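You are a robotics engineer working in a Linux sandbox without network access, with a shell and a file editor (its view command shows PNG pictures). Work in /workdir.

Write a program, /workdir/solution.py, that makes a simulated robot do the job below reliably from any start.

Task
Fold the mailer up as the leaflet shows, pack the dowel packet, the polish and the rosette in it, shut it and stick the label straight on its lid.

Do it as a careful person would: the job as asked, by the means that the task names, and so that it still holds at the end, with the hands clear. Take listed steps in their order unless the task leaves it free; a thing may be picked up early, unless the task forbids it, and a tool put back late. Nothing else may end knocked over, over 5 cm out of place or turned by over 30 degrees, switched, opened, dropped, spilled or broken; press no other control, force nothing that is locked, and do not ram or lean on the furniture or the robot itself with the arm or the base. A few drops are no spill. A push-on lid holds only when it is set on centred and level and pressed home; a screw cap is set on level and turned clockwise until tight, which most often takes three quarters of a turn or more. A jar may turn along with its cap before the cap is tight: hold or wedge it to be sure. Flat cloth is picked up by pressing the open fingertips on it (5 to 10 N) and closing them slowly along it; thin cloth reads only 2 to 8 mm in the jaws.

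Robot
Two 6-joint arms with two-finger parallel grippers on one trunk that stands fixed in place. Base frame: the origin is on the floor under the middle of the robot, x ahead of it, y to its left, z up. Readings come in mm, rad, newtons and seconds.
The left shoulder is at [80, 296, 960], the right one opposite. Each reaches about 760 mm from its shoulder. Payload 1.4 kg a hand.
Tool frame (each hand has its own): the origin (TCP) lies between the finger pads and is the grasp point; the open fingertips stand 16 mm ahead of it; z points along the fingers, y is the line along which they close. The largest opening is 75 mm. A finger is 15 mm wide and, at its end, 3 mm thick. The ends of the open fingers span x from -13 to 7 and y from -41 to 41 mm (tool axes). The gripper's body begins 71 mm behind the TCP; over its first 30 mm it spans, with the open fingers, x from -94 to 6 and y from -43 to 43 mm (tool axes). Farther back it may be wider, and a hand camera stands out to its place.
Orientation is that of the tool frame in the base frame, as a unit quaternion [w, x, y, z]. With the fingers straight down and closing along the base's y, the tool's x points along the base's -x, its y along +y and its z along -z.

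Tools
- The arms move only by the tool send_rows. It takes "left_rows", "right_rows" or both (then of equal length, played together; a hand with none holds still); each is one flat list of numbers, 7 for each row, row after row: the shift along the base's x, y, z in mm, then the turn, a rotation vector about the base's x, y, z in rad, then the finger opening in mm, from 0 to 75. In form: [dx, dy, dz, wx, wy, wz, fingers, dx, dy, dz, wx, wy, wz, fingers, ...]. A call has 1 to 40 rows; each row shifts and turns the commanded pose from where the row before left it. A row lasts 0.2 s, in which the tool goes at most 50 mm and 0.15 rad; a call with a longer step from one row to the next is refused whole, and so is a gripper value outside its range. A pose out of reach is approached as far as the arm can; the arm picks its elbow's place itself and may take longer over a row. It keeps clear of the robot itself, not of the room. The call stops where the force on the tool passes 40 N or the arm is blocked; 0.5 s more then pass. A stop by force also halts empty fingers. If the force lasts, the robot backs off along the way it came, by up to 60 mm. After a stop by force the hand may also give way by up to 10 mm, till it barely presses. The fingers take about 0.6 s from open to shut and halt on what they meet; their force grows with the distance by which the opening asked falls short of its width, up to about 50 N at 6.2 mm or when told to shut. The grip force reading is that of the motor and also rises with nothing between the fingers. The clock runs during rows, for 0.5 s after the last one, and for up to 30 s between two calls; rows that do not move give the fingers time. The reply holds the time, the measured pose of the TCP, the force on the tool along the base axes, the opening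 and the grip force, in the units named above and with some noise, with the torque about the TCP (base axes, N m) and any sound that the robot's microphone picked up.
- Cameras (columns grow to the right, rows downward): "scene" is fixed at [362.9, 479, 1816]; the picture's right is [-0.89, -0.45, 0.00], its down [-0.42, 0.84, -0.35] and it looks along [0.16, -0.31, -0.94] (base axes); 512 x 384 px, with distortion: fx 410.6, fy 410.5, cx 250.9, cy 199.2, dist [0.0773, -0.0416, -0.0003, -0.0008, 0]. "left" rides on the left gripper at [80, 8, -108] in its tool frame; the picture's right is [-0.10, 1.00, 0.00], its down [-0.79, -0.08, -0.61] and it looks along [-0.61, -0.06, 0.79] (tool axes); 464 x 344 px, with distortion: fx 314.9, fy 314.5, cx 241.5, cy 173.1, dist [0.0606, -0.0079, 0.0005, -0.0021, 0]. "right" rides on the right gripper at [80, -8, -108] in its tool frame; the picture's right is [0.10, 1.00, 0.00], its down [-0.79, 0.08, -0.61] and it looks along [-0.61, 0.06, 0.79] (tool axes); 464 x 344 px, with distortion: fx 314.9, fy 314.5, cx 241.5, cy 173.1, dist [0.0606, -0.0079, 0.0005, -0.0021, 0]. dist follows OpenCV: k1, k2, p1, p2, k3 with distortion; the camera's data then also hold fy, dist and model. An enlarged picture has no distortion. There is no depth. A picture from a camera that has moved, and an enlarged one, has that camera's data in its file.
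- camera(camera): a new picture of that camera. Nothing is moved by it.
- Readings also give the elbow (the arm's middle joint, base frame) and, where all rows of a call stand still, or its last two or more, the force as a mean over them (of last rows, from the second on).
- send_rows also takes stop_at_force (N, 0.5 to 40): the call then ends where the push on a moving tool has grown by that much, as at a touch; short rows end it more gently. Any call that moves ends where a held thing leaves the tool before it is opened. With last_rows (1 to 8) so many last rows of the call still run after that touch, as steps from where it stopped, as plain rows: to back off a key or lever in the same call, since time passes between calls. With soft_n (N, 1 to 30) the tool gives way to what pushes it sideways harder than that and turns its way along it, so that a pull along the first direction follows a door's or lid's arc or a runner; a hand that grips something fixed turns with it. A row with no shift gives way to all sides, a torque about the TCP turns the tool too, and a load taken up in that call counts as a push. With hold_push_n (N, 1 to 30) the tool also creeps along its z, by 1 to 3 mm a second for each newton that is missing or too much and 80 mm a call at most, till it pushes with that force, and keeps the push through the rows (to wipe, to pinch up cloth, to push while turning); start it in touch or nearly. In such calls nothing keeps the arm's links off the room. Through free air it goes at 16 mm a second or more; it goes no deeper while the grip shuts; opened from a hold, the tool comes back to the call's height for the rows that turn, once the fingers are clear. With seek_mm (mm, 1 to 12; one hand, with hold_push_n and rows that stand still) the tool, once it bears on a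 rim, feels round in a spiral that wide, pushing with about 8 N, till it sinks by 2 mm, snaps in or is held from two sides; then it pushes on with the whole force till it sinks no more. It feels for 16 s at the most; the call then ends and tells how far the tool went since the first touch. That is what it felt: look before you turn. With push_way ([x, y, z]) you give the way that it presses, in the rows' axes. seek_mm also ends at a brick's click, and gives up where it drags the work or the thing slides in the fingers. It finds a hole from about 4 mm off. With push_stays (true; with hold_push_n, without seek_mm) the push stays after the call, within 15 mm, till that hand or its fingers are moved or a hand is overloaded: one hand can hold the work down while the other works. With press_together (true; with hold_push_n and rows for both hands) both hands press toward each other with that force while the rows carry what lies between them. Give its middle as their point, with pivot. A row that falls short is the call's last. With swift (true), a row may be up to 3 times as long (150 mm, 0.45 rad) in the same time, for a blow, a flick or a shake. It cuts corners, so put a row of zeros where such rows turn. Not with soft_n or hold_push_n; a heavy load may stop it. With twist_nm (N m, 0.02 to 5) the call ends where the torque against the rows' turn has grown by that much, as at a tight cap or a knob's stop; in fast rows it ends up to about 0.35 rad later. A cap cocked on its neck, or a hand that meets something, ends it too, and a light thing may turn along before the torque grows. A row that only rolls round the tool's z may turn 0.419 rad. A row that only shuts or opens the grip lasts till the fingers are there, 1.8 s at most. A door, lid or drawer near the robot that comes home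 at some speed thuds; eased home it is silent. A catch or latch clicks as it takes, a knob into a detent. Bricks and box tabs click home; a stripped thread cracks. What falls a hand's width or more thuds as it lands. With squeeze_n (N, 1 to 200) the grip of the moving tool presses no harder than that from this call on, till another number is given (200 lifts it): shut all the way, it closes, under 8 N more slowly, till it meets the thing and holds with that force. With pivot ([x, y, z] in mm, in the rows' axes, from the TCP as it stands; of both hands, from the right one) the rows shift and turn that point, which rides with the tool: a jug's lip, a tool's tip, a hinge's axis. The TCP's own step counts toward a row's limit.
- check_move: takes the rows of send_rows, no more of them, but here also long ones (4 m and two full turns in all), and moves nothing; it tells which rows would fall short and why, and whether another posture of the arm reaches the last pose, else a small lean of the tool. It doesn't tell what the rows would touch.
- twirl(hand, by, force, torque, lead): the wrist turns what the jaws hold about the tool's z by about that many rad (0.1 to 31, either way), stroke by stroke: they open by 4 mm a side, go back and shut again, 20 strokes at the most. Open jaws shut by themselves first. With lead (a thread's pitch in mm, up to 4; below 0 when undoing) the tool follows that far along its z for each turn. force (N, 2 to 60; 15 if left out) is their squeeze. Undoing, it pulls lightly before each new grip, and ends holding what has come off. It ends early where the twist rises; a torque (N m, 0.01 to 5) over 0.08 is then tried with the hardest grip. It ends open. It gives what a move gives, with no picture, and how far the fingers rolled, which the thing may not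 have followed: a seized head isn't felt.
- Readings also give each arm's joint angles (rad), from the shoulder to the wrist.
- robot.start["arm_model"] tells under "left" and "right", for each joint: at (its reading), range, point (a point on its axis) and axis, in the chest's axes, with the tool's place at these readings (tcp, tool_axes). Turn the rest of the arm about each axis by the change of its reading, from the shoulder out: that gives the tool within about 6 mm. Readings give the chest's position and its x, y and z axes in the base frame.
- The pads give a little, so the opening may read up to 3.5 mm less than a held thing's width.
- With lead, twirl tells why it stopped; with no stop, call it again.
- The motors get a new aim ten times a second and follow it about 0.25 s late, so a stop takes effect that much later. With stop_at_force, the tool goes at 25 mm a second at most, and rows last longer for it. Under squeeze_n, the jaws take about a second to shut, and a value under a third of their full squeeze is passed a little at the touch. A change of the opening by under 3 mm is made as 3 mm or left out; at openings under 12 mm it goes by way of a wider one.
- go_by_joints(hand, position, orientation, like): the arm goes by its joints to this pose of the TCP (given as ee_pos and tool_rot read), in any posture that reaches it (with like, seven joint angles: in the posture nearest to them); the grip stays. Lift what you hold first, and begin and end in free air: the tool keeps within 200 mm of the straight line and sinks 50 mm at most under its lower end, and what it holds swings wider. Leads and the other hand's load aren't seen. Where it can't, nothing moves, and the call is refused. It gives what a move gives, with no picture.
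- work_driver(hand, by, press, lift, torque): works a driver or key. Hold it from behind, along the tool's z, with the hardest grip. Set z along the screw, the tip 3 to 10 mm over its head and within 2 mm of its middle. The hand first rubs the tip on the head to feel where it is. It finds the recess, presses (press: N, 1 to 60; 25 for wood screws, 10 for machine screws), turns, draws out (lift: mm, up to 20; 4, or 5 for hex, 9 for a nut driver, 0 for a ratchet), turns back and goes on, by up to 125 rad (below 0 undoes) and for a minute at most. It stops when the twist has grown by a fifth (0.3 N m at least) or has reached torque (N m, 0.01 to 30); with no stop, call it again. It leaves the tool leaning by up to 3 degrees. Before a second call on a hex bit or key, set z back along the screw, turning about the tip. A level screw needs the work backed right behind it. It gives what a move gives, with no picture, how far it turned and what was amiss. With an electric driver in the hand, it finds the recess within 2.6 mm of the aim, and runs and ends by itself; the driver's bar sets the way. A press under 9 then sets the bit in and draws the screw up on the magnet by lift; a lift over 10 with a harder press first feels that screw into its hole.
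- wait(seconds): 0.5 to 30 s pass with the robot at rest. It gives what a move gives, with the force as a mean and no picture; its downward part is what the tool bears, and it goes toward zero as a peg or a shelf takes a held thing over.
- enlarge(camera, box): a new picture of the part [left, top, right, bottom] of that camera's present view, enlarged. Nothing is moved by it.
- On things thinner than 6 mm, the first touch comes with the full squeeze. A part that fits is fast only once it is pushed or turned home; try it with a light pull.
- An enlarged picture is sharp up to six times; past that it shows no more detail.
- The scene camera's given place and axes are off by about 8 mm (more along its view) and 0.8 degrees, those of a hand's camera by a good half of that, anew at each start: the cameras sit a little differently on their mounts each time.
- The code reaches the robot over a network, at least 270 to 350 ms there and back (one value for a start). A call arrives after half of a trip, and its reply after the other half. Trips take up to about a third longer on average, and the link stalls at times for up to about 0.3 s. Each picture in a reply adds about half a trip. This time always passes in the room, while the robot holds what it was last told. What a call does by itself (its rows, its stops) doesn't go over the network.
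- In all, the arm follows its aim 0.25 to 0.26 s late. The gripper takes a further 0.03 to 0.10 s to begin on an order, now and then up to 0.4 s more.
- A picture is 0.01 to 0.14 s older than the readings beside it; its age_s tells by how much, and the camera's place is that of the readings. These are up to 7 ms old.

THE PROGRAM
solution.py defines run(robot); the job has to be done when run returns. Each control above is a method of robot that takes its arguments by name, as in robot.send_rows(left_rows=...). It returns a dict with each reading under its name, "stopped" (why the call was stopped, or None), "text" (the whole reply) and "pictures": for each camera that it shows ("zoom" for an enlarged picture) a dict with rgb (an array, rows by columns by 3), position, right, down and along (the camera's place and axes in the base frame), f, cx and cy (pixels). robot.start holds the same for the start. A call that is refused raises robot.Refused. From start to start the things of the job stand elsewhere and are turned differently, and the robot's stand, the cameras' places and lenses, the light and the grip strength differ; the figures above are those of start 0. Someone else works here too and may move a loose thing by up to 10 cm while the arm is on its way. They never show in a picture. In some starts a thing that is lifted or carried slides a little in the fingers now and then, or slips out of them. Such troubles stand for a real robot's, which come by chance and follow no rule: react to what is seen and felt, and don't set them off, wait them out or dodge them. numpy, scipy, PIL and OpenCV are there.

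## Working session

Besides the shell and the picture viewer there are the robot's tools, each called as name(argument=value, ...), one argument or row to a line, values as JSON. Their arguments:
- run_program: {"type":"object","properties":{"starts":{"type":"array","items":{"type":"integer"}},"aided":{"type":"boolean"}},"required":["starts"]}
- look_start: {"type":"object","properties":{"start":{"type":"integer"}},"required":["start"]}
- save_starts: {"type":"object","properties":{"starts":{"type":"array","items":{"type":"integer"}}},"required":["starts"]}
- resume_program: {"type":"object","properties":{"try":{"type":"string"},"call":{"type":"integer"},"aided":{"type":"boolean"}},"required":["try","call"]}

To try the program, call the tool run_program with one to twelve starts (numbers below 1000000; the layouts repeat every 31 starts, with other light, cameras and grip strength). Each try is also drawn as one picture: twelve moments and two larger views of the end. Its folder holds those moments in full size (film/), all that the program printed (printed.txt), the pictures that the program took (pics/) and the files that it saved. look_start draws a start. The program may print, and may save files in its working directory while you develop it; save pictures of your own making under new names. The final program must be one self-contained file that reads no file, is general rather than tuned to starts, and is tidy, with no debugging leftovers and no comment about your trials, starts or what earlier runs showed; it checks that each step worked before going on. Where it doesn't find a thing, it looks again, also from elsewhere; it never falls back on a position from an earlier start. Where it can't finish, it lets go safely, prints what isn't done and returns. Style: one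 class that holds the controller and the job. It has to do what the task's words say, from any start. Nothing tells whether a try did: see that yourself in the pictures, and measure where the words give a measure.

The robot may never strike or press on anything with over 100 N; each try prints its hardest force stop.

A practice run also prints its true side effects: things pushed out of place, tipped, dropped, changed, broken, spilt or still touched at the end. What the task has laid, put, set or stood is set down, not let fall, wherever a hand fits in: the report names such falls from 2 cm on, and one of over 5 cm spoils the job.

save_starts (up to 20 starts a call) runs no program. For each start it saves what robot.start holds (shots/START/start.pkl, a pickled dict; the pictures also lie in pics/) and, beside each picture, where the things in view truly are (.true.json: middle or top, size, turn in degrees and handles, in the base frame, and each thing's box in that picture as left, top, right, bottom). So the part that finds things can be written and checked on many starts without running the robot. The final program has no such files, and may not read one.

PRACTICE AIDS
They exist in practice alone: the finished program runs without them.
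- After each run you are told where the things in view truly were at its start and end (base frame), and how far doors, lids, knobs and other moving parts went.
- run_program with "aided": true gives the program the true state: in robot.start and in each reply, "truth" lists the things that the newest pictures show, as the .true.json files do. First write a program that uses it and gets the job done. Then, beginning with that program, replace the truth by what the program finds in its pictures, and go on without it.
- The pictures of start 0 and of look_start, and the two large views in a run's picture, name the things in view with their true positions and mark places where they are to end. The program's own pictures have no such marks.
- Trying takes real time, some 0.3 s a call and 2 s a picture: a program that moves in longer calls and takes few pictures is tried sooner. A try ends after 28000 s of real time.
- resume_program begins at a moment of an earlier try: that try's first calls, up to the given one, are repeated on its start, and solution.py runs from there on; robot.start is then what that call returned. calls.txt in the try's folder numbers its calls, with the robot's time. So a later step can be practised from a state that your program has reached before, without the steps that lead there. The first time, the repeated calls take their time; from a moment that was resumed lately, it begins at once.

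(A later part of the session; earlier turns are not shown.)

```bash
cd /workdir/dev; cat wrap.py; cat src/80_job.py
```

```text
import pickle,json,sys,os,time,traceback,glob,subprocess
from job import *
del run
def fmt(x):
    if isinstance(x,(np.ndarray,float,np.floating)): return np.round(x,1).tolist()
    return x
LOC={'mailer':(0,0),'mailer back wall':(0,78.2),'mailer front wall':(0,-77.8),'mailer lid':(0,154.4)}
for s_,n_ in((1,'right'),(-1,'left')):
    for k_,v_ in{'back ear':(112,76.7),'front ear':(112.2,-76.6),'inner wall':(178.8,0),'outer wall':(120,0),'wall top':(149.8,0),'lid wing':(101,155.4)}.items():LOC[f'mailer {n_} {k_}']=(s_*v_[0],v_[1])
def truepose(T):
    T=[t for t in T if t['name'] in LOC and t['centre'][2]<743]
    a=np.array([complex(*LOC[t['name']]) for t in T]);b=np.array([complex(*t['centre'][:2]) for t in T])
    z=((b-b.mean())*np.conj(a-a.mean())).sum();z/=abs(z);o=b.mean()-z*a.mean();return vec(o.real,o.imag,np.degrees(np.angle(z)))
STD={'time','chest position','chest axes'}|{h+'_'+k for h in SIDES for k in('ee_pos','tool_rot','wrist_force','moment','gripper_width','grip_force','joint angles','elbow')}
def short(n): return ''.join(w[0] for w in n.split())
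def pname(t): return t['name'][7:].replace('lid wing','wing').replace('lid tuck','tuck').replace('tuck flap','tuck')
def upgrade(s):
    for k,v in dict(away=['right','left'],corrected={h:0*Z for h in SIDES},best=dict(s.angles),tries=Counter(),clicks=0,latched=set(),clamped=None,packed={},carried={}).items(): s.__dict__.setdefault(k,v)
class Dev(MailerJob):
    def __init__(s,robot,resume=None):
        f=open('log.txt','w')
        if resume:
            s.__dict__.update(pickle.load(open(glob.glob(f'/workdir/runs/{resume[0]}*/st_{resume[1]}.pkl')[0],'rb')));s.robot=robot
            if s.feeder is None: s.feeder=np.zeros((0,3))
            s.map_room();upgrade(s)
            if 'friction' not in s.__dict__: s.friction={h:FRICTION.copy() for h in SIDES};s.doubt={h:np.diag(DOUBT**2) for h in SIDES}
        else:
            s.n=0;s.truth={};s.fresh=[];super().__init__(robot);s.upd(robot.start)
        s.f=f;s.keep=True
    def upd(s,r):
        if r.get('truth'): s.fresh=[t['name'] for t in r['truth']]
        for t in r.get('truth') or []: s.truth[t['name']]=t
    def say(s,*a): print(f'[{s.n}]',*map(fmt,a),file=s.f,flush=True)
    note=say
    def mark(s,name=''):
        pickle.dump({k:v for k,v in s.__dict__.items() if k not in('robot','f','room','quorum')},open(f'st_{s.n}.pkl','wb'));s.say('MARK',name,'t',s.now['time'])
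    def call(s,name,**k):
        if s.now['time']>getattr(s,'cap',1e9): raise TimeoutError('cap')
        if s.n%10==0 and len(glob.glob('/workdir/dev/dead/*'))>=getattr(s,'quorum',lambda t:99)(s.now['time']): raise TimeoutError('quorum')
        before={h:s.joints(h) for h in SIDES};r=super().call(name,**k);s.n+=1;s.upd(r)
        if name=='send_rows' and getattr(s,'verbose',0):
            for h in SIDES:
                if h+'_rows' in k:
                    D=lambda a:' '.join(f'{v:5.2f}' for v in np.degrees(a));q=s.joints(h);M,o=box_frame(s.place)
                    s.say(h[0],len(k[h+'_rows'])//7,'dq',D(q-before[h]),'| lag',D(s.command[h]-q),'| e',D(s.aim[h]-s.links(h)),'| w',D(s.friction[h]),(s.pose(h)[0]-s.goal(h)[0])@M)
        if r.get('stopped'): s.say('STOPPED',r['stopped'])
        for l in r['text'].split('\n'):
            if name=='send_rows' and l.split(':')[0] not in STD and 'joints allow' not in l and 'mean force' not in l and 'stops so far' not in l and 'stopped in' not in l: s.say('TEXT',l[:300])
        return r
    def force(s,h): return np.array(s.now[h+"_wrist_force"],float)
    def look(s,hand=None,box=None):
        pic=super().look(hand,box)
        if s.keep:
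            name=f"p{s.n:04d}{(hand or 's')[0]}"
            cv2.imwrite(name+'.png',pic['rgb'][:,:,::-1])
            d={k:v for k,v in pic.items() if k not in('rgb','warmth','light','hidden')}
            d.update(hidden=cv2.imencode('.png',pic['hidden'])[1],truth={n:s.truth[n] for n in s.fresh},place=s.place,angles=dict(s.angles),poses={h:(*s.pose(h),s.width(h),s.links(h)) for h in SIDES})
            pickle.dump(d,open(name+'.pic','wb'))
        return pic
    def tang(s):
        return ' '.join(short(pname(t))+'='+str(int(t['now'])) for t in s.truth.values() if t.get('now') and t['name'] in s.fresh)
    def take_truth(s):
        for t in s.truth.values():
            if 'now' in t and pname(t) in s.angles and t['name'] in s.fresh: s.angles[pname(t)]=float(t['now'])
    def st(s,h,tag=''):
        p,R=s.pose(h);g,G=s.goal(h);M,o=box_frame(s.place)
        s.say(tag,h[0],'tipM',(p-o)@M,'err',(p-g)@M,'rerr',np.degrees(np.linalg.norm(log(R@G.T))),'F',s.force(h)@M,'g',s.width(h))
    def tq(s,h,tag=''):
        q=s.joints(h);p,R,pts,ax=s.forward(h,q);J=np.vstack([cross(ax,p-pts).T/1000,ax.T]);t=-J.T@np.r_[s.force(h),s.now[h+'_moment']];lag=s.command[h]-q
        s.say(tag,h[0],'lag',np.degrees(lag),'tq',np.round(t,2).tolist(),'K',(t/lag).round().tolist(),'F',s.force(h))
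    def W(s,p,R=None,g=None,F=None):
        M,o=box_frame(s.place)
        return (None if p is None else o+M@vec(*p),None if R is None else M@R,g,None if F is None else M@vec(*F))
    def snap(s,name='',p=(0,0,20),w=420):
        pic=s.zoom(s.W(p)[0],w);t=s.truth.get('mailer inside');s.say(name,s.tang(),'| in',t and (t.get('top'),t['yaw']));return pic
    def spy(s,h):
        pic=s.look(h);tip=s.pose(h)[0];M=box_frame(s.place)[0]
        fit=max((s.fit_edges([pic],(16,10,6,3,2),(6,4),start=dict(place=s.place+M@vec(d,0,0),angles=s.angles)) for d in(-16,0,16)),key=lambda f:f['hit'].sum())
        eye,R=fit['cameras'][0];A=R@pic['R'].T@s.pose(h)[1];c=eye+R@((tip-pic['at'])@pic['R']);low=-np.sign(A[2,1])*(s.width(h)/2+1.5)*A[:,1]
        s.say('spy',c+low,'yaw',wrap(heading(A[:,1]),180),fit['hit'].sum(),len(fit['hit']))
    def closeup(s,h):
        if getattr(s,'peeking',1): s.look(h,(170,110,310,215))
    def where(s,e): return [f.name for f in traceback.extract_tb(e.__traceback__)][1:]
    def go_on(s,first,last=99,cap=1e9,most=9):
        s.cap=s.now['time']+cap;s.most=most
        try:
            for name,step in list(s.steps().items())[first:last]:
                s.persist(step);s.mark('STEP '+name)
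            s.park(*SIDES)
        except Exception:
            s.say(traceback.format_exc());open(f'/workdir/dev/dead/{os.getpid()}_{time.time()}','w')
            try: s.cap=1e9;s.quorum=lambda t:99;s.look()
            except Exception: pass
    def begin(s,name):
        super().begin(name)
        if name in getattr(s,'stop_before',()): raise TimeoutError('stop before '+name)
        if s.tries[name]>getattr(s,'most',9): raise TimeoutError('tries '+name)
        s.watching=name in getattr(s,'watched',())
    def watch(s):
        if getattr(s,'watching',0): s.peek('')
    def peek(s,tag='peek'):
        if getattr(s,'peeking',1): s.snap(tag,w=520,p=(0,30,30))
    def check(s,*outcomes):
        t=time.process_time();s.inspect(*outcomes);s.say('seen',s.place,' '.join(f'{short(n)}={a:.0f}' for n,a in s.angles.items() if abs(a)>.5),'| true',s.tang(),s.tplace(),round(time.process_time()-t,1))
    def tplace(s):
        t=s.truth.get('mailer inside');m=s.truth.get('mailer');return t and (t.get('top') or t.get('centre'),t['yaw']),m and (m['centre'],m['yaw'])
def loadpic(f):
    d=pickle.load(open(f[:-4]+'.pic','rb'));d['rgb']=cv2.imread(f[:-4]+'.png')[:,:,::-1].copy();d['hidden']=cv2.imdecode(d['hidden'],0)
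    rgb=cv2.GaussianBlur(d['rgb'].astype(np.float32),(0,0),.7);d['warmth']=1.25*rgb[...,0]-rgb[...,2];d['light']=100*np.log(rgb.mean(2)+20)
    return d
def loadstate(run,n):
    s=Dev.__new__(Dev);s.__dict__.update(pickle.load(open(glob.glob(f'/workdir/runs/{run}*/st_{n}.pkl')[0],'rb')));s.f=sys.stdout;upgrade(s);s.map_room();return s


    # ---------------------------------------------------------------- the job

    def look_round(self):
        """Find the things that are still to be packed, and all else that is in the way."""
        self.park(*SIDES)
        pic = self.look()
        if self.label is None:
            self.note_label(self.find_label(pic))
        self.things.update({name: thing for name, thing in self.find_things(pic).items() if name not in self.packed})
        self.find_clutter(pic)

    def get_ready(self):
        """Find all things, and calibrate both arms and all cameras on the flat blank."""
        self.park(*SIDES)
        self.sightings, self.fix = [], {hand: ARM_USUAL.copy() for hand in SIDES}
        self.place = self.find_blank(self.look())
        if self.place is None:
            raise Failure("the blank cannot be found")
        M, origin = box_frame(self.place)
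        pic = self.zoom(origin + M @ BALANCE, 640)
        self.place = self.fit_edges([pic], (20, 14, 9, 6, 3, 2), (15, 5))["place"]
        self.note("sight", self.sight(pic), self.place)
        self.find_table(self.look())
        self.look_round()
        for hand in SIDES:
            self.survey(hand)
            self.park(hand)
            self.check_unmoved()
        self.label = None
        self.find_table(self.look())
        self.look_round()
        self.check()

    def next_folds(self, angles, best):
        """The folds that may come next: their names, their works, their actions, and what should or may come of them."""
        def end_height(name):
            face, reach, _ = ROWS[name]
            return placed(angles, face, (PANELS[name]["hinge"] + reach * PANELS[name]["out"]) * [1, 1, 0])[2]

        def swing(name, top):
            return fold(f"raise the {name}", partial(self.swing_work, angles, name, top), self.swing, {name: sprung(top)})

        def side_fold(side):
            outer, bend = f"{side} outer wall", bend_of(angles, side)
            if bend >= 55:
                return fold(f"roll the {outer}", partial(self.roll_work, angles, side), self.roll,
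                            side_wall(side, 89, 179), side_wall(side, 48, 115))
            if end_height(outer) < 7 and angles[outer] < 45:
                return fold(f"lift the {outer}", partial(self.lift_work, angles, outer), self.scoop, {outer: 12})
            return fold(f"crease the {outer}", partial(self.crease_work, angles, side), self.crease,
                        side_wall(side, 18, 73), side_wall(side, 48, 20))

        if end_height("back wall") < 12:
            return [fold("lift the lid", partial(self.lift_work, angles, "back wall"), self.scoop, {"back wall": 0, "lid": 7})]
        if best["front wall"] < 7 and angles["back wall"] < 30:
            return [fold("tip up the blank", partial(self.tip_work, angles), self.swing, {"front wall": 30}, {"back wall": 20})]
        if best["back wall"] < 82:
            return [swing("back wall", 158)]
        if best["front wall"] < 81:
            return [swing("front wall", 166)]
        sides = [side for side in SIDES if not locked(angles, side)]
        ears = [fold(f"turn in the {ear}", partial(self.ear_work, angles, ear), self.swing, {ear: 92, PANELS[ear]["parent"]: 68})
                for ear in (f"{side} {end} ear" for side in sides for end in ("back", "front")) if angles[ear] < 72]
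        walls = [fold(name, partial(self.upright_work, angles, wall), self.swing, {wall: 82})
                 for wall, least in (("back wall", 73), ("front wall", 76)) for name in [f"set the {wall} upright"]
                 if angles[wall] < least - 2 * self.tries[name] and len(sides) == 2]
        straight = [side for side in sides if bend_of(angles, side) < 55]
        failed = sum(self.tries[f"crease the {side} outer wall"] for side in straight)
        if straight and angles["back wall"] > self.upright(angles) + max(2.5 - 3 * failed, 0) + 2 * self.tries["lean the lid back"]:
            walls.append(fold("lean the lid back", partial(self.lean_work, angles), self.swing,
                              {"back wall": self.upright(angles) - 2}))
        return ears or walls or [side_fold(side) for side in straight or sides]

    def next_flaps(self, angles, best):
        """The folds that may come next on the lid. Only the spring of its tuck holds it shut, so that is bent sparingly."""
        lowered, home = angles["lid"] + angles["back wall"] - 90, {"lid": 90, "tuck": 90, "back wall": 90}
        if lowered > 86 - self.tries["press the lid home"]:
            return []
        if lowered > 60:
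            return [fold("press the lid home", partial(self.home_work, angles), self.swing, home)]
        if angles["tuck"] < 56 - 2 * self.tries["fold the tuck"] and min(angles[wing] for wing in LID_FLAPS[1:]) < 30:
            top = 122 + 4 * self.tries["fold the tuck"]
            return [fold("fold the tuck", partial(self.tuck_work, angles, top), self.sweep, {"tuck": 64})]
        wings = [fold(f"fold the {wing}", partial(self.wing_work, angles, wing), self.sweep, {wing: 92})
                 for wing in LID_FLAPS[1:] if angles[wing] < 84 - 2 * self.tries[f"fold the {wing}"]]
        return wings or [fold("put the tuck in", partial(self.enter_work, angles), self.enter, home, {"lid": 33, "tuck": 62})]

    def relocate(self, works):
        """Slide the mailer to where the first of these pieces of work can be done, and as many more as can be."""
        self.tries["slide"] += 1
        self.look_round()
        places, costs, first_leg = self.routes()
        target = self.best_place(works, places, costs)
        if target is None:
            raise Failure("there is no place at which the hands reach the mailer")
        merit = self.merit(works, target, -np.inf)
        for legs in range(1, 7):
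            leg = first_leg(distance(places, target).argmin())
            self.note("target", target, merit, leg and (leg[0], len(leg[2]), leg[2][-1].round().tolist(), leg[1]["tip"].round().tolist()))
            if leg is None:
                return
            self.slide(*leg)
            self.check()
            if distance(self.place, target) < 30 or self.merit(works, self.place, merit - 7 * legs) > merit - 7 * legs:
                return
            places, costs, first_leg = self.routes()

    def outlook(self, next_folds, count=6):
        """The works of the folds ahead, if each comes out as it should."""
        angles, best, works = self.angles, self.best, []
        while len(works) < count and (folds := next_folds(angles, best)):
            works.append(folds[0][1]())
            angles = {**angles, **folds[0][3][0]}
            best = {name: max(best[name], angle) for name, angle in angles.items()}
        return works

    def fold_once(self, next_folds):
        """Make one of the next folds, or slide the mailer to where that can be done; tells whether any was left."""
        self.best = {name: max(self.best[name], angle) for name, angle in self.angles.items()}
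        folds = next_folds(self.angles, self.best)
        for name, lay_out, action, outcomes in folds:
            work = lay_out()
            work["cost"] += min(self.tries[name], 2) * self.rng.uniform(-2, 2, len(work["cost"]))
            plan = self.choose(work, self.place)
            self.note("fold", name, plan and plan["score"])
            if plan and plan["score"] > -6 - 8 * self.tries["slide"]:
                self.begin(name)
                self.carry_out(plan, action)
                self.mark("done")
                self.check(*outcomes)
                self.mark(name)
                return True
        if folds:
            self.relocate(self.outlook(next_folds))
            self.mark("relocated")
        return bool(folds)

    def shut_once(self):
        """With its tuck folded the mailer is hard to slide, so it first goes to where the whole lid can be worked on."""
        if not self.tries["fold the tuck"] and not self.tries["slide"]:
            works = self.outlook(self.next_flaps)
            if grips := self.label and self.label_grips():
                shut = {**self.angles, **dict.fromkeys(("back wall", "lid", *LID_FLAPS), 90)}
                works.append(dict(self.label_work(shut, grips), weight=0.12))
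            if not all((plan := self.choose(work, self.place)) and plan["score"] > 4 for work in works):
                self.relocate(works)
                self.mark("relocated")
        return self.fold_once(self.next_flaps)

    def begin(self, name):
        """Count a try at something, and give up what never comes out right."""
        self.tries[name] += 1
        self.tries["slide"] = 0
        if self.tries[name] > 9:
            raise Failure(f"it does not work to {name}")

    def search(self, hand, find, near):
        """What a function finds in a hand's pictures: first where it is thought to be, then all over the table."""
        spots = [vec(self.edge + x, y, TABLE) for x, y in ((120, -330), (320, -330), (320, -110), (120, -110), (220, 110))]
        for spot in spots if near is None else [near, near, *spots]:
            q, _, Rs = self.views(hand, spot, 15, (220, 320))
            if len(q):
                self.travel(hand, q[np.argmin(4 * Rs[:, 2, 2] + np.abs(q - self.aim[hand]).max(1))], 75)
                if found := find(self.look(hand)):
                    return found
        return None

    def locate(self, name):
        """Find a thing on the table from above, and then more exactly with the right hand's camera; tells whether it is there."""
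        self.look_round()
        self.note("from above", name, name in self.things and (self.things[name]["middle"].round(1), self.things[name]["yaw"], self.things[name]["match"]))
        found = self.search("right", lambda pic: self.find_things(pic).get(name), self.things.get(name, {}).get("middle"))
        self.note("from near", name, found and (found["middle"].round(1), found["yaw"], found["match"]), self.truth.get(name))
        if found:
            self.things[name] = found
            self.map_room()
        return bool(found)

    def pack(self, name):
        """One try at packing a thing; tells whether it is still to be packed."""
        if name in self.packed:
            return False
        if not self.locate(name):
            raise Failure(f"the {name} cannot be found")
        work = self.pack_work(self.angles, name)
        plan = self.choose(work, self.place)
        self.note("pack", name, plan and (plan["score"], plan["settings"]))
        if plan is None:
            self.relocate([work] + [self.pack_work(self.angles, other) for other in self.things if other != name])
            self.mark("relocated")
            return True
        self.begin(f"pack the {name}")
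        grip = plan["settings"][5]
        if self.fetch(name, grip):
            thing = self.things.pop(name)
            self.map_room()
            try:
                self.set_down(name, plan)
            finally:
                if name not in self.packed and self.holding(name):
                    self.put_back(thing, grip)
            self.check()
            self.mark("packed")
        return name not in self.packed

    def take_label(self):
        """One try at taking the label off its feeder, once the lid is within reach; tells whether it is still there."""
        self.look_round()
        if self.label:
            self.note_label(self.find_label(self.zoom(self.label[0], 330)))
        else:
            self.note_label(self.search("right", self.find_label, None))
        if not self.label:
            raise Failure("the label cannot be found")
        work = self.label_work(self.angles, self.label_grips())
        plan = self.choose(work, self.place)
        if plan is None:
            self.relocate([work, self.dab_work(self.angles, LABEL_SPOT)])
            return True
        hand, grip = plan["hand"], plan["settings"][2]
        self.note("label", hand, plan["settings"], plan["score"], self.label, self.truth.get("label"))
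        self.begin("take the label")
        self.note_label(self.search(hand, self.find_label, self.label[0]))
        self.note("near", self.label)
        if self.peel(hand, grip):
            self.carried = {hand: grip}
        return not self.carried

    def lay_label(self):
        """One try at laying the label on the lid; tells whether it is still held."""
        if not self.carried:
            return False
        (hand, grip), = self.carried.items()
        work = self.label_work(self.angles, [(0, hand, grip)])
        plan = self.choose(work, self.place)
        if plan is None:
            self.relocate([work])
        else:
            self.lay(plan)
        return bool(self.carried)

    def label_on_lid(self):
        """The label's middle in the box's frame, and how far it is from straight."""
        self.check()
        M, origin = box_frame(self.place)
        found = self.find_label(self.zoom(origin + M @ LABEL_SPOT, 330), LABEL_SPOT[2])
        found = found or self.search("right", partial(self.find_label, height=LABEL_SPOT[2]), origin + M @ LABEL_SPOT)
        self.note("on lid", found and ((found[0] - origin) @ M, wrap(found[1] - self.place[2], 90)), self.truth.get("label"))
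        if not found or (np.abs((found[0] - origin) @ M)[:2] > (70, 25)).any():
            raise Failure("the label is not on the lid")
        return (found[0] - origin) @ M, wrap(found[1] - self.place[2], 90)

    def press_label(self):
        """One try at pressing the label on; tells whether that is still to be done."""
        work = self.dab_work(self.angles, self.label_on_lid()[0])
        plan = self.choose(work, self.place)
        if plan is None:
            self.relocate([work])
            return True
        self.carry_out(plan, self.dab)
        if abs(skew := self.label_on_lid()[1]) > 5:
            print(f"Not done: the label sits {abs(skew):.0f} degrees askew.")
        return False

    def persist(self, step):
        """Repeat a step while something is left of it; after a failure, take stock and try again."""
        failure, failures = None, 0
        while failures < 6:
            try:
                if failure and step != self.get_ready:
                    self.check()
                if self.tries["slide"] > 6:
                    raise Failure("the mailer cannot be slid to where the hands reach it")
                if not step():
                    return
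                failure = None
            except Failure as error:
                failure, failures = error, failures + 1
                self.note("FAILURE", error, self.where(error))
        raise failure

    def steps(self):
        return {"find the blank": self.get_ready, "fold up the tray": partial(self.fold_once, self.next_folds),
                **{f"pack the {name}": partial(self.pack, name) for name in THINGS},
                "shut the mailer": self.shut_once, "take the label": self.take_label,
                "lay it on the lid": self.lay_label, "press it on": self.press_label}

    def run(self):
        steps = self.steps()
        try:
            for name in list(steps):
                self.persist(steps[name])
                del steps[name]
                self.mark("STEP " + name)
        except Failure as failure:
            print(f"Not done: {', '.join(steps)}, because {failure}.")
        for hand in self.away[::-1]:
            try:
                self.park(hand)
            except Failure as failure:
                print(f"Not done: clear the {hand} hand away, because {failure}.")


def run(robot):
    MailerJob(robot).run()
```

```bash
cd /workdir/dev; sh build.sh; (timeout 560 ./r.sh dry.py 6 > /tmp/d6.txt 2>&1 &) ; (timeout 560 ./r.sh dry.py 20 > /tmp/d20.txt 2>&1 &); cat src/60_fold.py
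```

```text
    # ---------------------------------------------------------------- the ways of the fingers

    @staticmethod
    def base_area(xs=(-70, 70), ys=(-36, 36)):
        return [(*xs, *ys, 0)]

    @staticmethod
    def side_areas(angles):
        """Where the side walls can be held down while they lie flat."""
        return [(s * inner, s * outer, -38, 38, drawback) for side, s in SIDES.items()
                for inner, outer, drawback in ((105, 136, 2), (162, 190, 3))
                if angles[f"{side} outer wall"] < 4 and bend_of(angles, side) < 8]

    @staticmethod
    def scoop_way(name, across, tilt, lean, flip):
        """The pad of an open finger catches the far edge of a row of flat panels and lifts them round a crease."""
        panel = PANELS[name]
        push, reach = -panel["out"], ROWS[name][1]
        R = pusher(push, tilt, lean, flip)
        hinge = (panel["hinge"] + across * panel["axis"] + flip * 35 * R[:, 1]) * [1, 1, 0] + sole(R, 70) * Z
        way = [stop(hinge - (reach + 5) * push + height * Z, R, 70) for height in (40, 0)]
        for angle in np.linspace(0, 42, 6):
            tipped = turn(panel["axis"], angle)
            force = tipped @ (5 * push + (angle > 0) * panel["moment"] / reach * Z)
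            way.append(stop(hinge - reach * tipped @ push, R, 70, {name: angle}, force))
        return way

    def lift_work(self, angles, name):
        choices = [(abs(lean) / 8 + (tilt - 5) / 6, across, tilt, lean, flip) for across, tilt, lean, flip in
                   product((-27, 27), (5, 14), (-24, -12, 0, 12, 24), (1, -1))]
        work = self.lay_out(angles, [name], partial(self.scoop_way, name), choices, self.presses(self.base_area()))
        lower = -np.sign(work["R"][:, 1, 2, 1:2]) * 35 * work["R"][:, 1, :, 1]
        return dict(work, foot=work["tip"][:, 1] + lower)

    def crease_work(self, angles, side):
        """The shut fingers raise a side wall, bend its upper part over the ears and press that down outside them."""
        s, names = SIDES[side], [f"{side} {part}" for part in ("outer wall", "wall top", "inner wall")]
        # The three creases' angles, the fingertips' distance from the last one, and their push.
        marks = [(92, 20, 6, 34, 1.5), (92, 38, 8, 36, 2), (92, 56, 10, 34, 2), (92, 72, 10, 28, 2), (90, 84, 10, 26, 2.5),
                 (74, 72, 8, 23, 1.5), (60, 84, 10, 22, 2), (46, 98, 10, 22, 2.5), (32, 110, 10, 22, 2.5),
                 (17, 122, 10, 22, 3), (2, 138, 10, 22, 3)]

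        def script(across, tilt, lean, flip):
            way = self.swing_way(angles, names[0], 88, -s * across, (tilt, -10), lean, flip)
            R = pusher(-s * X, 17, lean, flip)
            for *folds, reach, push in marks:
                folds = dict(zip(names, folds))
                tip, normal = touching({**angles, **folds}, names[2], vec(s * (153 + reach), across, 0), R, 0)
                way.append(stop(tip, R, 0, folds, push * normal))
            return way + [stop(tip - 25 * normal, R), stop(tip - 25 * normal + 25 * s * X + 20 * Z, R)]

        choices = [(lean / 10 + (45 - tilt) / 5 + abs(y) / 12, y, tilt, -s * lean, flip) for y, tilt, lean, flip in
                   product((-24, -12, 0), (45, 35), (5, 15, 25, 35, 45), (1, -1))]
        return self.lay_out(angles, row_and_ears(side), script, choices, self.presses(self.base_area((-10 * s, -70 * s))))

    @staticmethod
    def swing_way(angles, name, top, across, tilts, lean, flip):
        """The shut fingers go under the end of a raised row of panels and push it round its first crease."""
        panel, rest, (last, length, near) = PANELS[name], angles.get(name, 0), ROWS[name]
        way = []
        for angle in rest + (top - rest) * np.linspace(0, 1, int((top - rest) / 14) + 3) ** 1.2:
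            reach = np.interp(angle, (75, 120), (length - max(13, length / 17), near))
            if name == "back wall":
                # The lid would yield first to a push near its end.
                reach = np.interp(angle + angles["lid"], (38, 60, 115), (length - 15, 132, near))
            point = (panel["hinge"] + across * panel["axis"] + reach * panel["out"]) * [1, 1, 0]
            chain = [n for n in PANELS[last]["chain"]
                     if name in PANELS[n]["chain"] and (point - PANELS[n]["hinge"]) @ panel["out"] > 0]
            R = pusher(-panel["out"], np.interp(angle, (45, 130), tilts), lean, flip)
            push = spring(name, rest, angle) / (reach + 3)
            folds = {**bowed(angles, chain[:-1], point, push), name: angle, **({"front wall": angle} if name == "base" else {})}
            tip, normal = touching({**angles, **folds}, chain[0], point, R, 0)
            tip[2] = max(tip[2], 1.5 + sole(R))
            way.append(stop(tip, R, 0, folds, push * normal))
        first = way[0]
        outside = first["tip"] + np.interp(rest, (15, 60), (max(26, length / 10), 14)) * panel["out"] + 14 * max(-cos(rest), 0) * Z
        return [stop(outside + 45 * Z + 8 * panel["out"], first["R"]), stop(outside, first["R"])] + way

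    def swing_work(self, angles, name, top, areas=None):
        areas = areas or self.side_areas(angles) + ([] if top > 130 else self.base_area())
        offsets = (-75, -30, 30, 75) if name == "front wall" else (-64, -30, 30, 64)
        choices = [(abs(lean) / 10 + abs(tilts[0] - 45) / 5, across, tilts, lean, flip) for across, tilts, lean, flip in
                   product(offsets, ((45, 45), (45, 20), (35, 0)), (-35, -15, 0, 15, 35), (1, -1))]
        return self.lay_out(angles, [name], partial(self.swing_way, angles, name, top), choices, self.presses(areas))

    def tip_work(self, angles):
        """No finger gets under the short front wall, so that is held down while all the rest is tipped up by its far end."""
        work = self.swing_work(angles, "base", 64, [(s * 16, s * 82, -92, -66, 0) for s in (1, -1)] + [(-70, 70, -82, -66, 0)])
        return dict(work, force=0 * work["force"])

    @staticmethod
    def upright(angles):
        """How far the back wall may rise without bringing the wings into the way of a side wall that is still straight."""
        straight = any(bend_of(angles, side) < 55 for side in SIDES)
        return max(89 - 0.53 * angles["lid"], 80) if straight else 90

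    def lean_work(self, angles):
        """A back wall that has risen too far is pushed back by way of its lid."""
        def script(across, tilt, lean, flip):
            R, way = pusher(Y, tilt, lean, flip), []
            for share in np.linspace(-0.1, 1, 6):
                folds = {"back wall": angles["back wall"] + share * (self.upright(angles) - 5 - angles["back wall"]),
                         "lid": angles["lid"] - (2 + 4 * self.tries["lean the lid back"]) * share}
                tip, normal = touching({**angles, **folds}, "lid", vec(across, 185, CARD), R, 0)
                way.append(stop(tip, R, 0, folds, abs(share) * normal))
            return [stop(way[0]["tip"] - 12 * Y - back * R[:, 2], R) for back in (45, 0)] + way

        choices = [(abs(lean) / 10 + abs(across) / 40, across, tilt, lean, flip)
                   for across, tilt, lean, flip in product((-45, 0, 45), (35, 45, 55), (-30, -15, 0, 15, 30), (1, -1))]
        return self.lay_out(angles, ["lid"], script, choices, self.presses(self.base_area() + self.side_areas(angles)))

    def upright_work(self, angles, name):
        """A creased wall that has been pushed back is pushed upright: the back wall by way of a wing of its lid."""
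        if name == "front wall":
            return self.swing_work(angles, name, 93)

        def script(side, tilt, lean, flip):
            R, way = pusher(-Y, tilt, -SIDES[side] * lean, flip), []
            for angle in np.linspace(angles[name] - 3, self.upright(angles) - 0.5, 6):
                tip, normal = touching({**angles, name: angle}, f"{side} wing", vec(SIDES[side] * 106, 165, 0), R, 0)
                way.append(stop(tip, R, 0, {name: angle}, 0.4 * normal))
            return [stop(way[0]["tip"] + 10 * Y - back * R[:, 2], R) for back in (45, 0)] + way

        choices = [(abs(lean - 50) / 10, side, tilt, lean, flip)
                   for side, tilt, lean, flip in product(SIDES, (-10, 5, 20, 35), (20, 35, 50, 65), (1, -1))]
        return self.lay_out(angles, [name], script, choices, self.presses(self.base_area() + self.side_areas(angles)))

    @staticmethod
    def flap_way(angles, name, top, along, reach, lever, gives, slope, veer, roll):
        """The shut fingers sweep an ear or a wing round toward the panel that bears it, which gives way a little."""
        panel, rest, wall = PANELS[name], angles[name], PANELS[name]["parent"]
        point, inward = vec(panel["hinge"][0], along, 0) + reach * panel["out"], -PANELS[wall]["out"]
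        way = []
        for angle in np.linspace(rest, top, 10):
            give = np.interp(angle - rest, (0, 15), (0, 1)) * np.interp(angle, (20, 90, 150), gives)
            folds = {name: angle, wall: angles[wall] + give}
            R = tool_axes(-panel["out"] * cos(slope) - Z * sin(slope), inward) @ turn(Z, roll)
            R = turn(cross(panel["out"], inward), np.interp(angle, (30, 130), veer)) @ R
            tip, normal = touching({**angles, **folds}, name, point, R, 0)
            way.append(stop(tip, R, 0, folds, normal * spring(name, rest, angle) / lever))
        first = way[0]
        outside = first["tip"] + 10 * (panel["out"] * sin(rest) - inward * cos(rest))
        return [stop(outside - back * first["R"][:, 2], first["R"]) for back in (55, 0)] + way

    @staticmethod
    def flap_choices(slopes, veers):
        return [(abs(slope - slopes[2]) / 15 + abs(veer[0] - veers[0][0]) / 10 + (roll % 180 > 0), slope, veer, roll)
                for slope, veer, roll in product(slopes, veers, range(0, 360, 45))]

    def ear_work(self, angles, name):
        script = partial(self.flap_way, angles, name, 158, 1.05 * PANELS[name]["hinge"][1], 31, 31, (6, 0, -10))
        choices = self.flap_choices((30, 42, 55, 70), ((0, 0), (0, 30), (-20, -20), (-20, 10), (15, 35)))
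        return self.lay_out(angles, [name], script, choices, self.presses(self.base_area() + self.side_areas(angles)))

    def wing_work(self, angles, name):
        """The fingers come from the front and begin on the wing's edge, for the lid yields first to a push nearer in."""
        script = partial(self.flap_way, angles, name, 163, 149, 31, 26, (10, 0, -17))
        choices = self.flap_choices((15, 23, 31, 42), ((42, 42), (42, 25), (52, 52), (35, 55), (32, 32)))
        cards = [card_points({**pushed_back(angles), name: angle}) for angle in np.linspace(angles[name], 163, 10)]
        return dict(self.lay_out(angles, [name], script, choices), holds=self.clear_of([self.clamps(SIDES, True)], cards))

    def roll_work(self, angles, side):
        """One finger raises a creased side wall and backs it, while the other pushes its inner part over and down."""
        s, names = SIDES[side], [f"{side} {part}" for part in ("outer wall", "wall top", "inner wall")]
        outer, top, inner = (angles[name] for name in names)
        # The two upper creases' angles, the pad's distance from the last one, the hand's least tilt, the push.
        steps = [*np.linspace((top, inner, 36, 10, 0), (80, 70, 41, 10, 2.3), 6),
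                 (76, 86, 38, 5, 2.4), (68, 104, 32, 0, 2.4), (64, 116, 27, 0, 2.4)]

        def script(across, flatter, lean, flip):
            way, steep = [], np.interp(top + inner, (55, 80), (60, 50)) - flatter
            for angle in np.linspace(outer - 3, 89, 5):
                R = pusher(-s * X, np.interp(angle, (40, 80), (45, steep)), lean, flip)
                pad, normal = touching({**angles, names[0]: angle}, names[0], vec(s * 133, across, 0), R, -flip)
                way.append(stop(pad + flip * 37 * R[:, 1], R, 74, {names[0]: angle}, normal * (angle - outer) / 35))
            for *folds, reach, least, push in steps:
                folds, point = dict(zip(names, (89, *folds))), vec(s * (153 + reach), across, 0)
                x, _, z = placed({**angles, **folds}, names[2], point)
                slant = max(least, heading((96 - s * x, z - 41)))
                R = pusher(-s * X, slant, lean, flip)
                pad, normal = touching({**angles, **folds}, names[2], point, R, flip)
                opening = (max(95 - s * pad[0], 0) + 1) / cos(slant)
                way.append(stop(pad - flip * opening / 2 * R[:, 1], R, opening, folds, normal * push - 2 * s * X))
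            first = way[0]
            start = [stop(first["tip"] + 8 * s * X - back * first["R"][:, 2], first["R"], 74) for back in (50, 0)]
            return start + way + [stop(way[-1]["tip"] - 55 * R[:, 2], R, 24, folds)]

        choices = [(lean / 14 + abs(y) / 12 + flatter / 2, y, flatter, -s * lean, flip) for y, flatter, lean, flip in
                   product((-24, -12, -4, 4, 12, 20), (0, 5), (5, 15, 25, 35, 43, 51), (1, -1))]
        return self.lay_out(angles, row_and_ears(side), script, choices, self.presses(self.base_area((-10 * s, -70 * s))),
                            *[self.clamps([OTHER[side]])] * int(locked(angles, OTHER[side])))

    def tuck_work(self, angles, top):
        """While the other hand holds the lid, the shut fingers push the tuck round, at first by its edge."""
        rest = angles["tuck"]

        def script(across, tilt, lean, flip):
            R, way = pusher(Y, tilt, lean, flip), []
            for angle in np.linspace(rest, top, 9):
                tip, normal = touching({**angles, "tuck": angle}, "tuck", vec(across, 237, 0), R, 0)
                way.append(stop(tip, R, 0, {"tuck": angle}, normal * spring("tuck", rest, angle) / 23))
            outside = way[0]["tip"] - 10 * unit(way[0]["force"])
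            return [stop(outside + back * (Z - 0.4 * R[:, 2]), R) for back in (35, 0)] + way

        choices = [(abs(lean) / 10 + abs(across) / 20 + abs(tilt - 35) / 4, across, tilt, lean, flip) for across, tilt, lean, flip in
                   product((-30, 0, 30), (20, 28, 35, 45), (-30, -15, 0, 15, 30), (1, -1))]
        return self.lay_out(angles, ["tuck"], script, choices, self.clamps(lid=panel_frames(angles)["lid"]))

    def enter_work(self, angles):
        """With the mailer propped, the fingers straddle the tuck's crease, squeeze it past the front wall and press the lid home."""
        lid, tuck = angles["lid"], angles["tuck"]
        seat = np.clip(lid + 12, 40, 50)
        # The lid's and the tuck's angles, the front pad's distance from their crease, the tilt, the jaws' slack, the push.
        marks = [(lid, tuck, 29.5, 0, 2, 0, 0), ((lid + seat) / 2, tuck + 31, 33, 0, 5.3, 1.1, -2.1),
                 (seat + 4, 65, 38.5, 2, 0.4, -0.6, -1.2), (seat + 5.5, 108, 33.5, seat - 2, 3.8, 1.8, -1.2),
                 *((angle, 108, 33.5, angle - 1.5, 3.8, 1.9, -1.4) for angle in (seat / 2 + 32, 60, 71))]

        def script(across, least, most, lean, flip):
            way, corner = [], -7 * abs(sin(lean))
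            for *folds, reach, tilt, slack, ahead, up in marks:
                folds, R = dict(zip(("lid", "tuck"), folds)), pusher(Y, np.clip(tilt, least, most), lean, flip)
                frames, closing = panel_frames({**angles, **folds}), flip * R[:, 1]
                (top, on_top), (front, on_front) = frames["lid"], frames["tuck"]
                pad = front @ vec(across, 204 + reach, 0) + on_front
                opening = min((on_top - pad) @ top[:, 2] / (closing @ top[:, 2]) + slack, 73)
                way.append(stop(pad + opening / 2 * closing + corner * R[:, 2], R, opening, folds, vec(0, ahead, up)))
            back = (pad + opening * closing - on_top) @ top
            for *folds, tilt, opening, share in [(74, 102, 50, 38, 0.5), (77, 100, 38, 44, 1), (84, 95, 28, 52, 1),
                                                 (91, 90, 25, 52, 1)]:
                folds, R = dict(zip(("lid", "tuck"), folds)), pusher(Y, tilt, lean, flip)
                tip = placed({**angles, **folds}, "lid", back + share * (vec(across, 184, 0) - back))
                way.append(stop(tip + R @ vec(0, -flip * opening / 2, corner), R, opening, folds, vec(0, -0.6, -3)))
            return [stop(way[0]["tip"] + height * Z, pusher(Y, max(tilt, least), lean, flip), way[0]["opening"])
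                    for height, tilt in ((45, 12), (18, 0))] + way

        choices = [(lean ** 2 / 40 + least / 2 + (70 - most) / 2, 0, least, most, lean, flip)
                   for least, most, lean, flip in product((0, 10), (70, 62, 55), (-20, -10, 0, 10, 20), (1, -1))]
        return self.lay_out(angles, ["lid", "front wall"], script, choices, self.props())

    def home_work(self, angles):
        """Both fingertips press the lid home near its front edge."""
        def script(across, tilt, flip):
            R, way = pusher(X, 0, tilt, flip), []
            for angle, push in zip(np.linspace(angles["lid"] - 2, 91, 5), (0, 3, 4, 4, 6)):
                tip = placed({**angles, "lid": angle}, "lid", vec(across, 184, 0)) + sole(R) * Z
                way.append(stop(tip, R, 28, {"lid": angle}, -push * Z))
            return [stop(way[0]["tip"] + height * Z, R, 28) for height in (45, 10)] + way

        choices = [(abs(tilt) / 10 + abs(across) / 10, across, tilt, flip)
                   for across, tilt, flip in product((-25, 0, 25), range(-45, 46, 15), (1, -1))]
        return self.lay_out(angles, ["lid"], script, choices)

    def grips(self, name):
        """Headings and leans in which the right hand can take a thing off the table, with their room to spare."""
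        thing, (length, width, _) = self.things[name], THINGS[name]
        found = np.array(list(product(thing["yaw"] + np.arange(0, 360, 90 if width else 15), range(10, 61, 5))))
        tips, Rs = (np.array(part) for part in zip(*(grip_pose(thing["middle"] * [1, 1, 0] + TABLE * Z, *grip) for grip in found)))
        q, slack = self.solve("right", np.stack([tips, tips + 70 * Z], 1), Rs[:, None])
        self.map_room(without=name)
        gaps = self.gaps(self.balls("right", q, 72.0), *self.surroundings("right")[:2]) + 9 * (np.arange(len(RADII)) < 6)
        self.map_room()
        spare = np.minimum(gaps.min((1, 2)), 60 * slack.min(1) - 3)
        return found[spare > 2], np.minimum(spare[spare > 2], 10)

    def pack_work(self, angles, name):
        """The right hand, leaning away from the lid, sets a thing down in the tray, clear of what is packed."""
        (length, width, height), (grips, spare), rng = THINGS[name], self.grips(name), np.random.default_rng(2)
        if not len(grips):
            raise Failure(f"the {name} is out of reach")
        card, packed = cKDTree(card_points(angles)), cKDTree(np.concatenate([[1e3 * Z], *self.packed.values()]))

        def script(x, y, heading, lean, grip, yaw):
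            tip, R = grip_pose(vec(x, y, CARD + 1 + length / 2 * abs(sin(lean - grip[1]))), heading, lean)
            opening = (length if abs(cos(yaw - heading)) > 0.5 or not width else width) + 9
            return [stop(tip + share * (Z - lean / 90 * Y), R, opening) for share in (95, 65, 40, 20, 0)]

        choices = []
        for n in rng.integers(len(grips), size=1500):
            x, y, heading, lean = rng.normal((*SPOTS[name], 0, grips[n, 1]), (6, 5, 12 if width else 20, 8))
            settings = x, y, heading, lean, grips[n], heading + self.things[name]["yaw"] - grips[n, 0]
            way, body = script(*settings), block((x, y), THINGS[name], settings[-1]) + (CARD - TABLE) * Z
            balls = np.array([s["tip"] + (HAND[:, :3] + np.outer(HAND[:, 3], Y) * s["opening"] / 2) @ s["R"].T for s in way])
            over_floor = balls[..., 2] > 15
            gap = min((card.query(balls)[0] - HAND[:, 4])[over_floor].min(), (packed.query(balls)[0] - HAND[:, 4]).min() + 3,
                      packed.query(body)[0].min(), *(np.r_[70, 49] - body[:, :2].max(0)), *(body[:, :2].min(0) + [70, 46]))
            if gap > 0 and abs(lean - grips[n, 1]) < 16:
                choices.append((20 - 2 * min(gap, 6) - spare[n] / 2 + abs(lean - grips[n, 1]) / 5
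                                + np.hypot(*(vec(x, y) - SPOTS[name])) / 4 - 5, *settings))
        if not choices:
            raise Failure(f"there is no room for the {name}")
        return dict(self.lay_out(angles, ["base"], script, sorted(choices, key=lambda choice: choice[0])[:120]), hands={"right": True})

    def peel_way(self, tilt, lean, flip):
        """The fingertips' places on their way round the label's free end and up off the feeder, and the hand's axes."""
        middle, yaw = self.label
        inward = -turn(Z, yaw) @ X
        marks = np.array([(-45, 45), (-30, 0), (0, 0), (3, 9), (9, 24), (15, 38), (21, 52), (21, 85)])
        return middle + (LABEL[1] / 2 - OVERHANG) * inward + marks @ [inward, Z], pusher(inward, tilt, lean, flip)

    @staticmethod
    def lay_way(side, grip, reach=OVERHANG, aside=0.0, skew=0.0):
        """The label's far edge goes onto the lid, the rest is lowered round that edge, and the open jaws draw back."""
        ahead, R = side * Y, pusher(side * Y, 52, grip[1] + skew, grip[2])
        far = LABEL_SPOT + LABEL[1] / 2 * ahead - aside * cross(Z, ahead)
        tips = [far + reach * (Z * sin(slope) - ahead * cos(slope)) + height * Z
                for slope, height in ((38, 60), (38, 22), (38, 0), (23, 0), (11, 0), (3, 0))]
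        opened = tips[-1] + 8 * grip[2] * R[:, 1]
        return [stop(tip, R) for tip in tips] + [stop(opened - back * ahead + up * Z, R, 16)
                                                 for back, up in ((0, 0), (45, 4), (65, 45))]

    def label_grips(self):
        """The grips in which a hand can take the label off its feeder: their drawbacks, their hands and their settings."""
        found = []
        for hand in SIDES:
            around = self.surroundings(hand)[:2]
            for grip in product((44, 52, 60, 68, 76), (-32, -20, -10, 0, 10, 20, 32), (1, -1)):
                q, slack = self.solve(hand, *self.peel_way(*grip))
                spare = min(self.gaps(self.balls(hand, q, 34.0), *around)[:, 22:].min(), 80 * slack.min() - 4, 10)
                if spare > 0:
                    found.append((10 - spare + abs(grip[0] - 52) / 4 + grip[1] ** 2 / 100, hand, grip))
        return found

    def label_work(self, angles, grips):
        """A hand lays the label on the lid, from the front or from behind, and the other presses on it."""
        if not grips:
            raise Failure("the label is out of reach")
        x, y, z = LABEL_SPOT
        choices = [(drawback, side, grip) for drawback, _, grip in grips for side in (1, -1)]
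        hands = {hand: np.repeat([grip[1] == hand for grip in grips], 2) for _, hand, _ in grips}
        holds = self.presses([(x - 22, x + 22, y - 28, y + 28, 0)], z)
        return dict(self.lay_out(angles, ["base"], self.lay_way, choices, holds), hands=hands, unheld=5)

    def dab_work(self, angles, middle):
        """Both fingertips press the label down, from one end to the other."""
        def script(side, lean, flip):
            R = pusher(X, 0, lean, flip)
            tips = [middle + side * y * Y + sole(R) * Z for y in (30, 10, -10, -30)]
            return [stop(tip, R, 28) for tip in (tips[0] + 45 * Z, *tips, tips[-1] + 45 * Z)]

        choices = [(abs(lean) / 10 + (side < 0), side, lean, flip)
                   for side, lean, flip in product((1, -1), range(-45, 46, 15), (1, -1))]
        return self.lay_out(angles, ["base"], script, choices)
```

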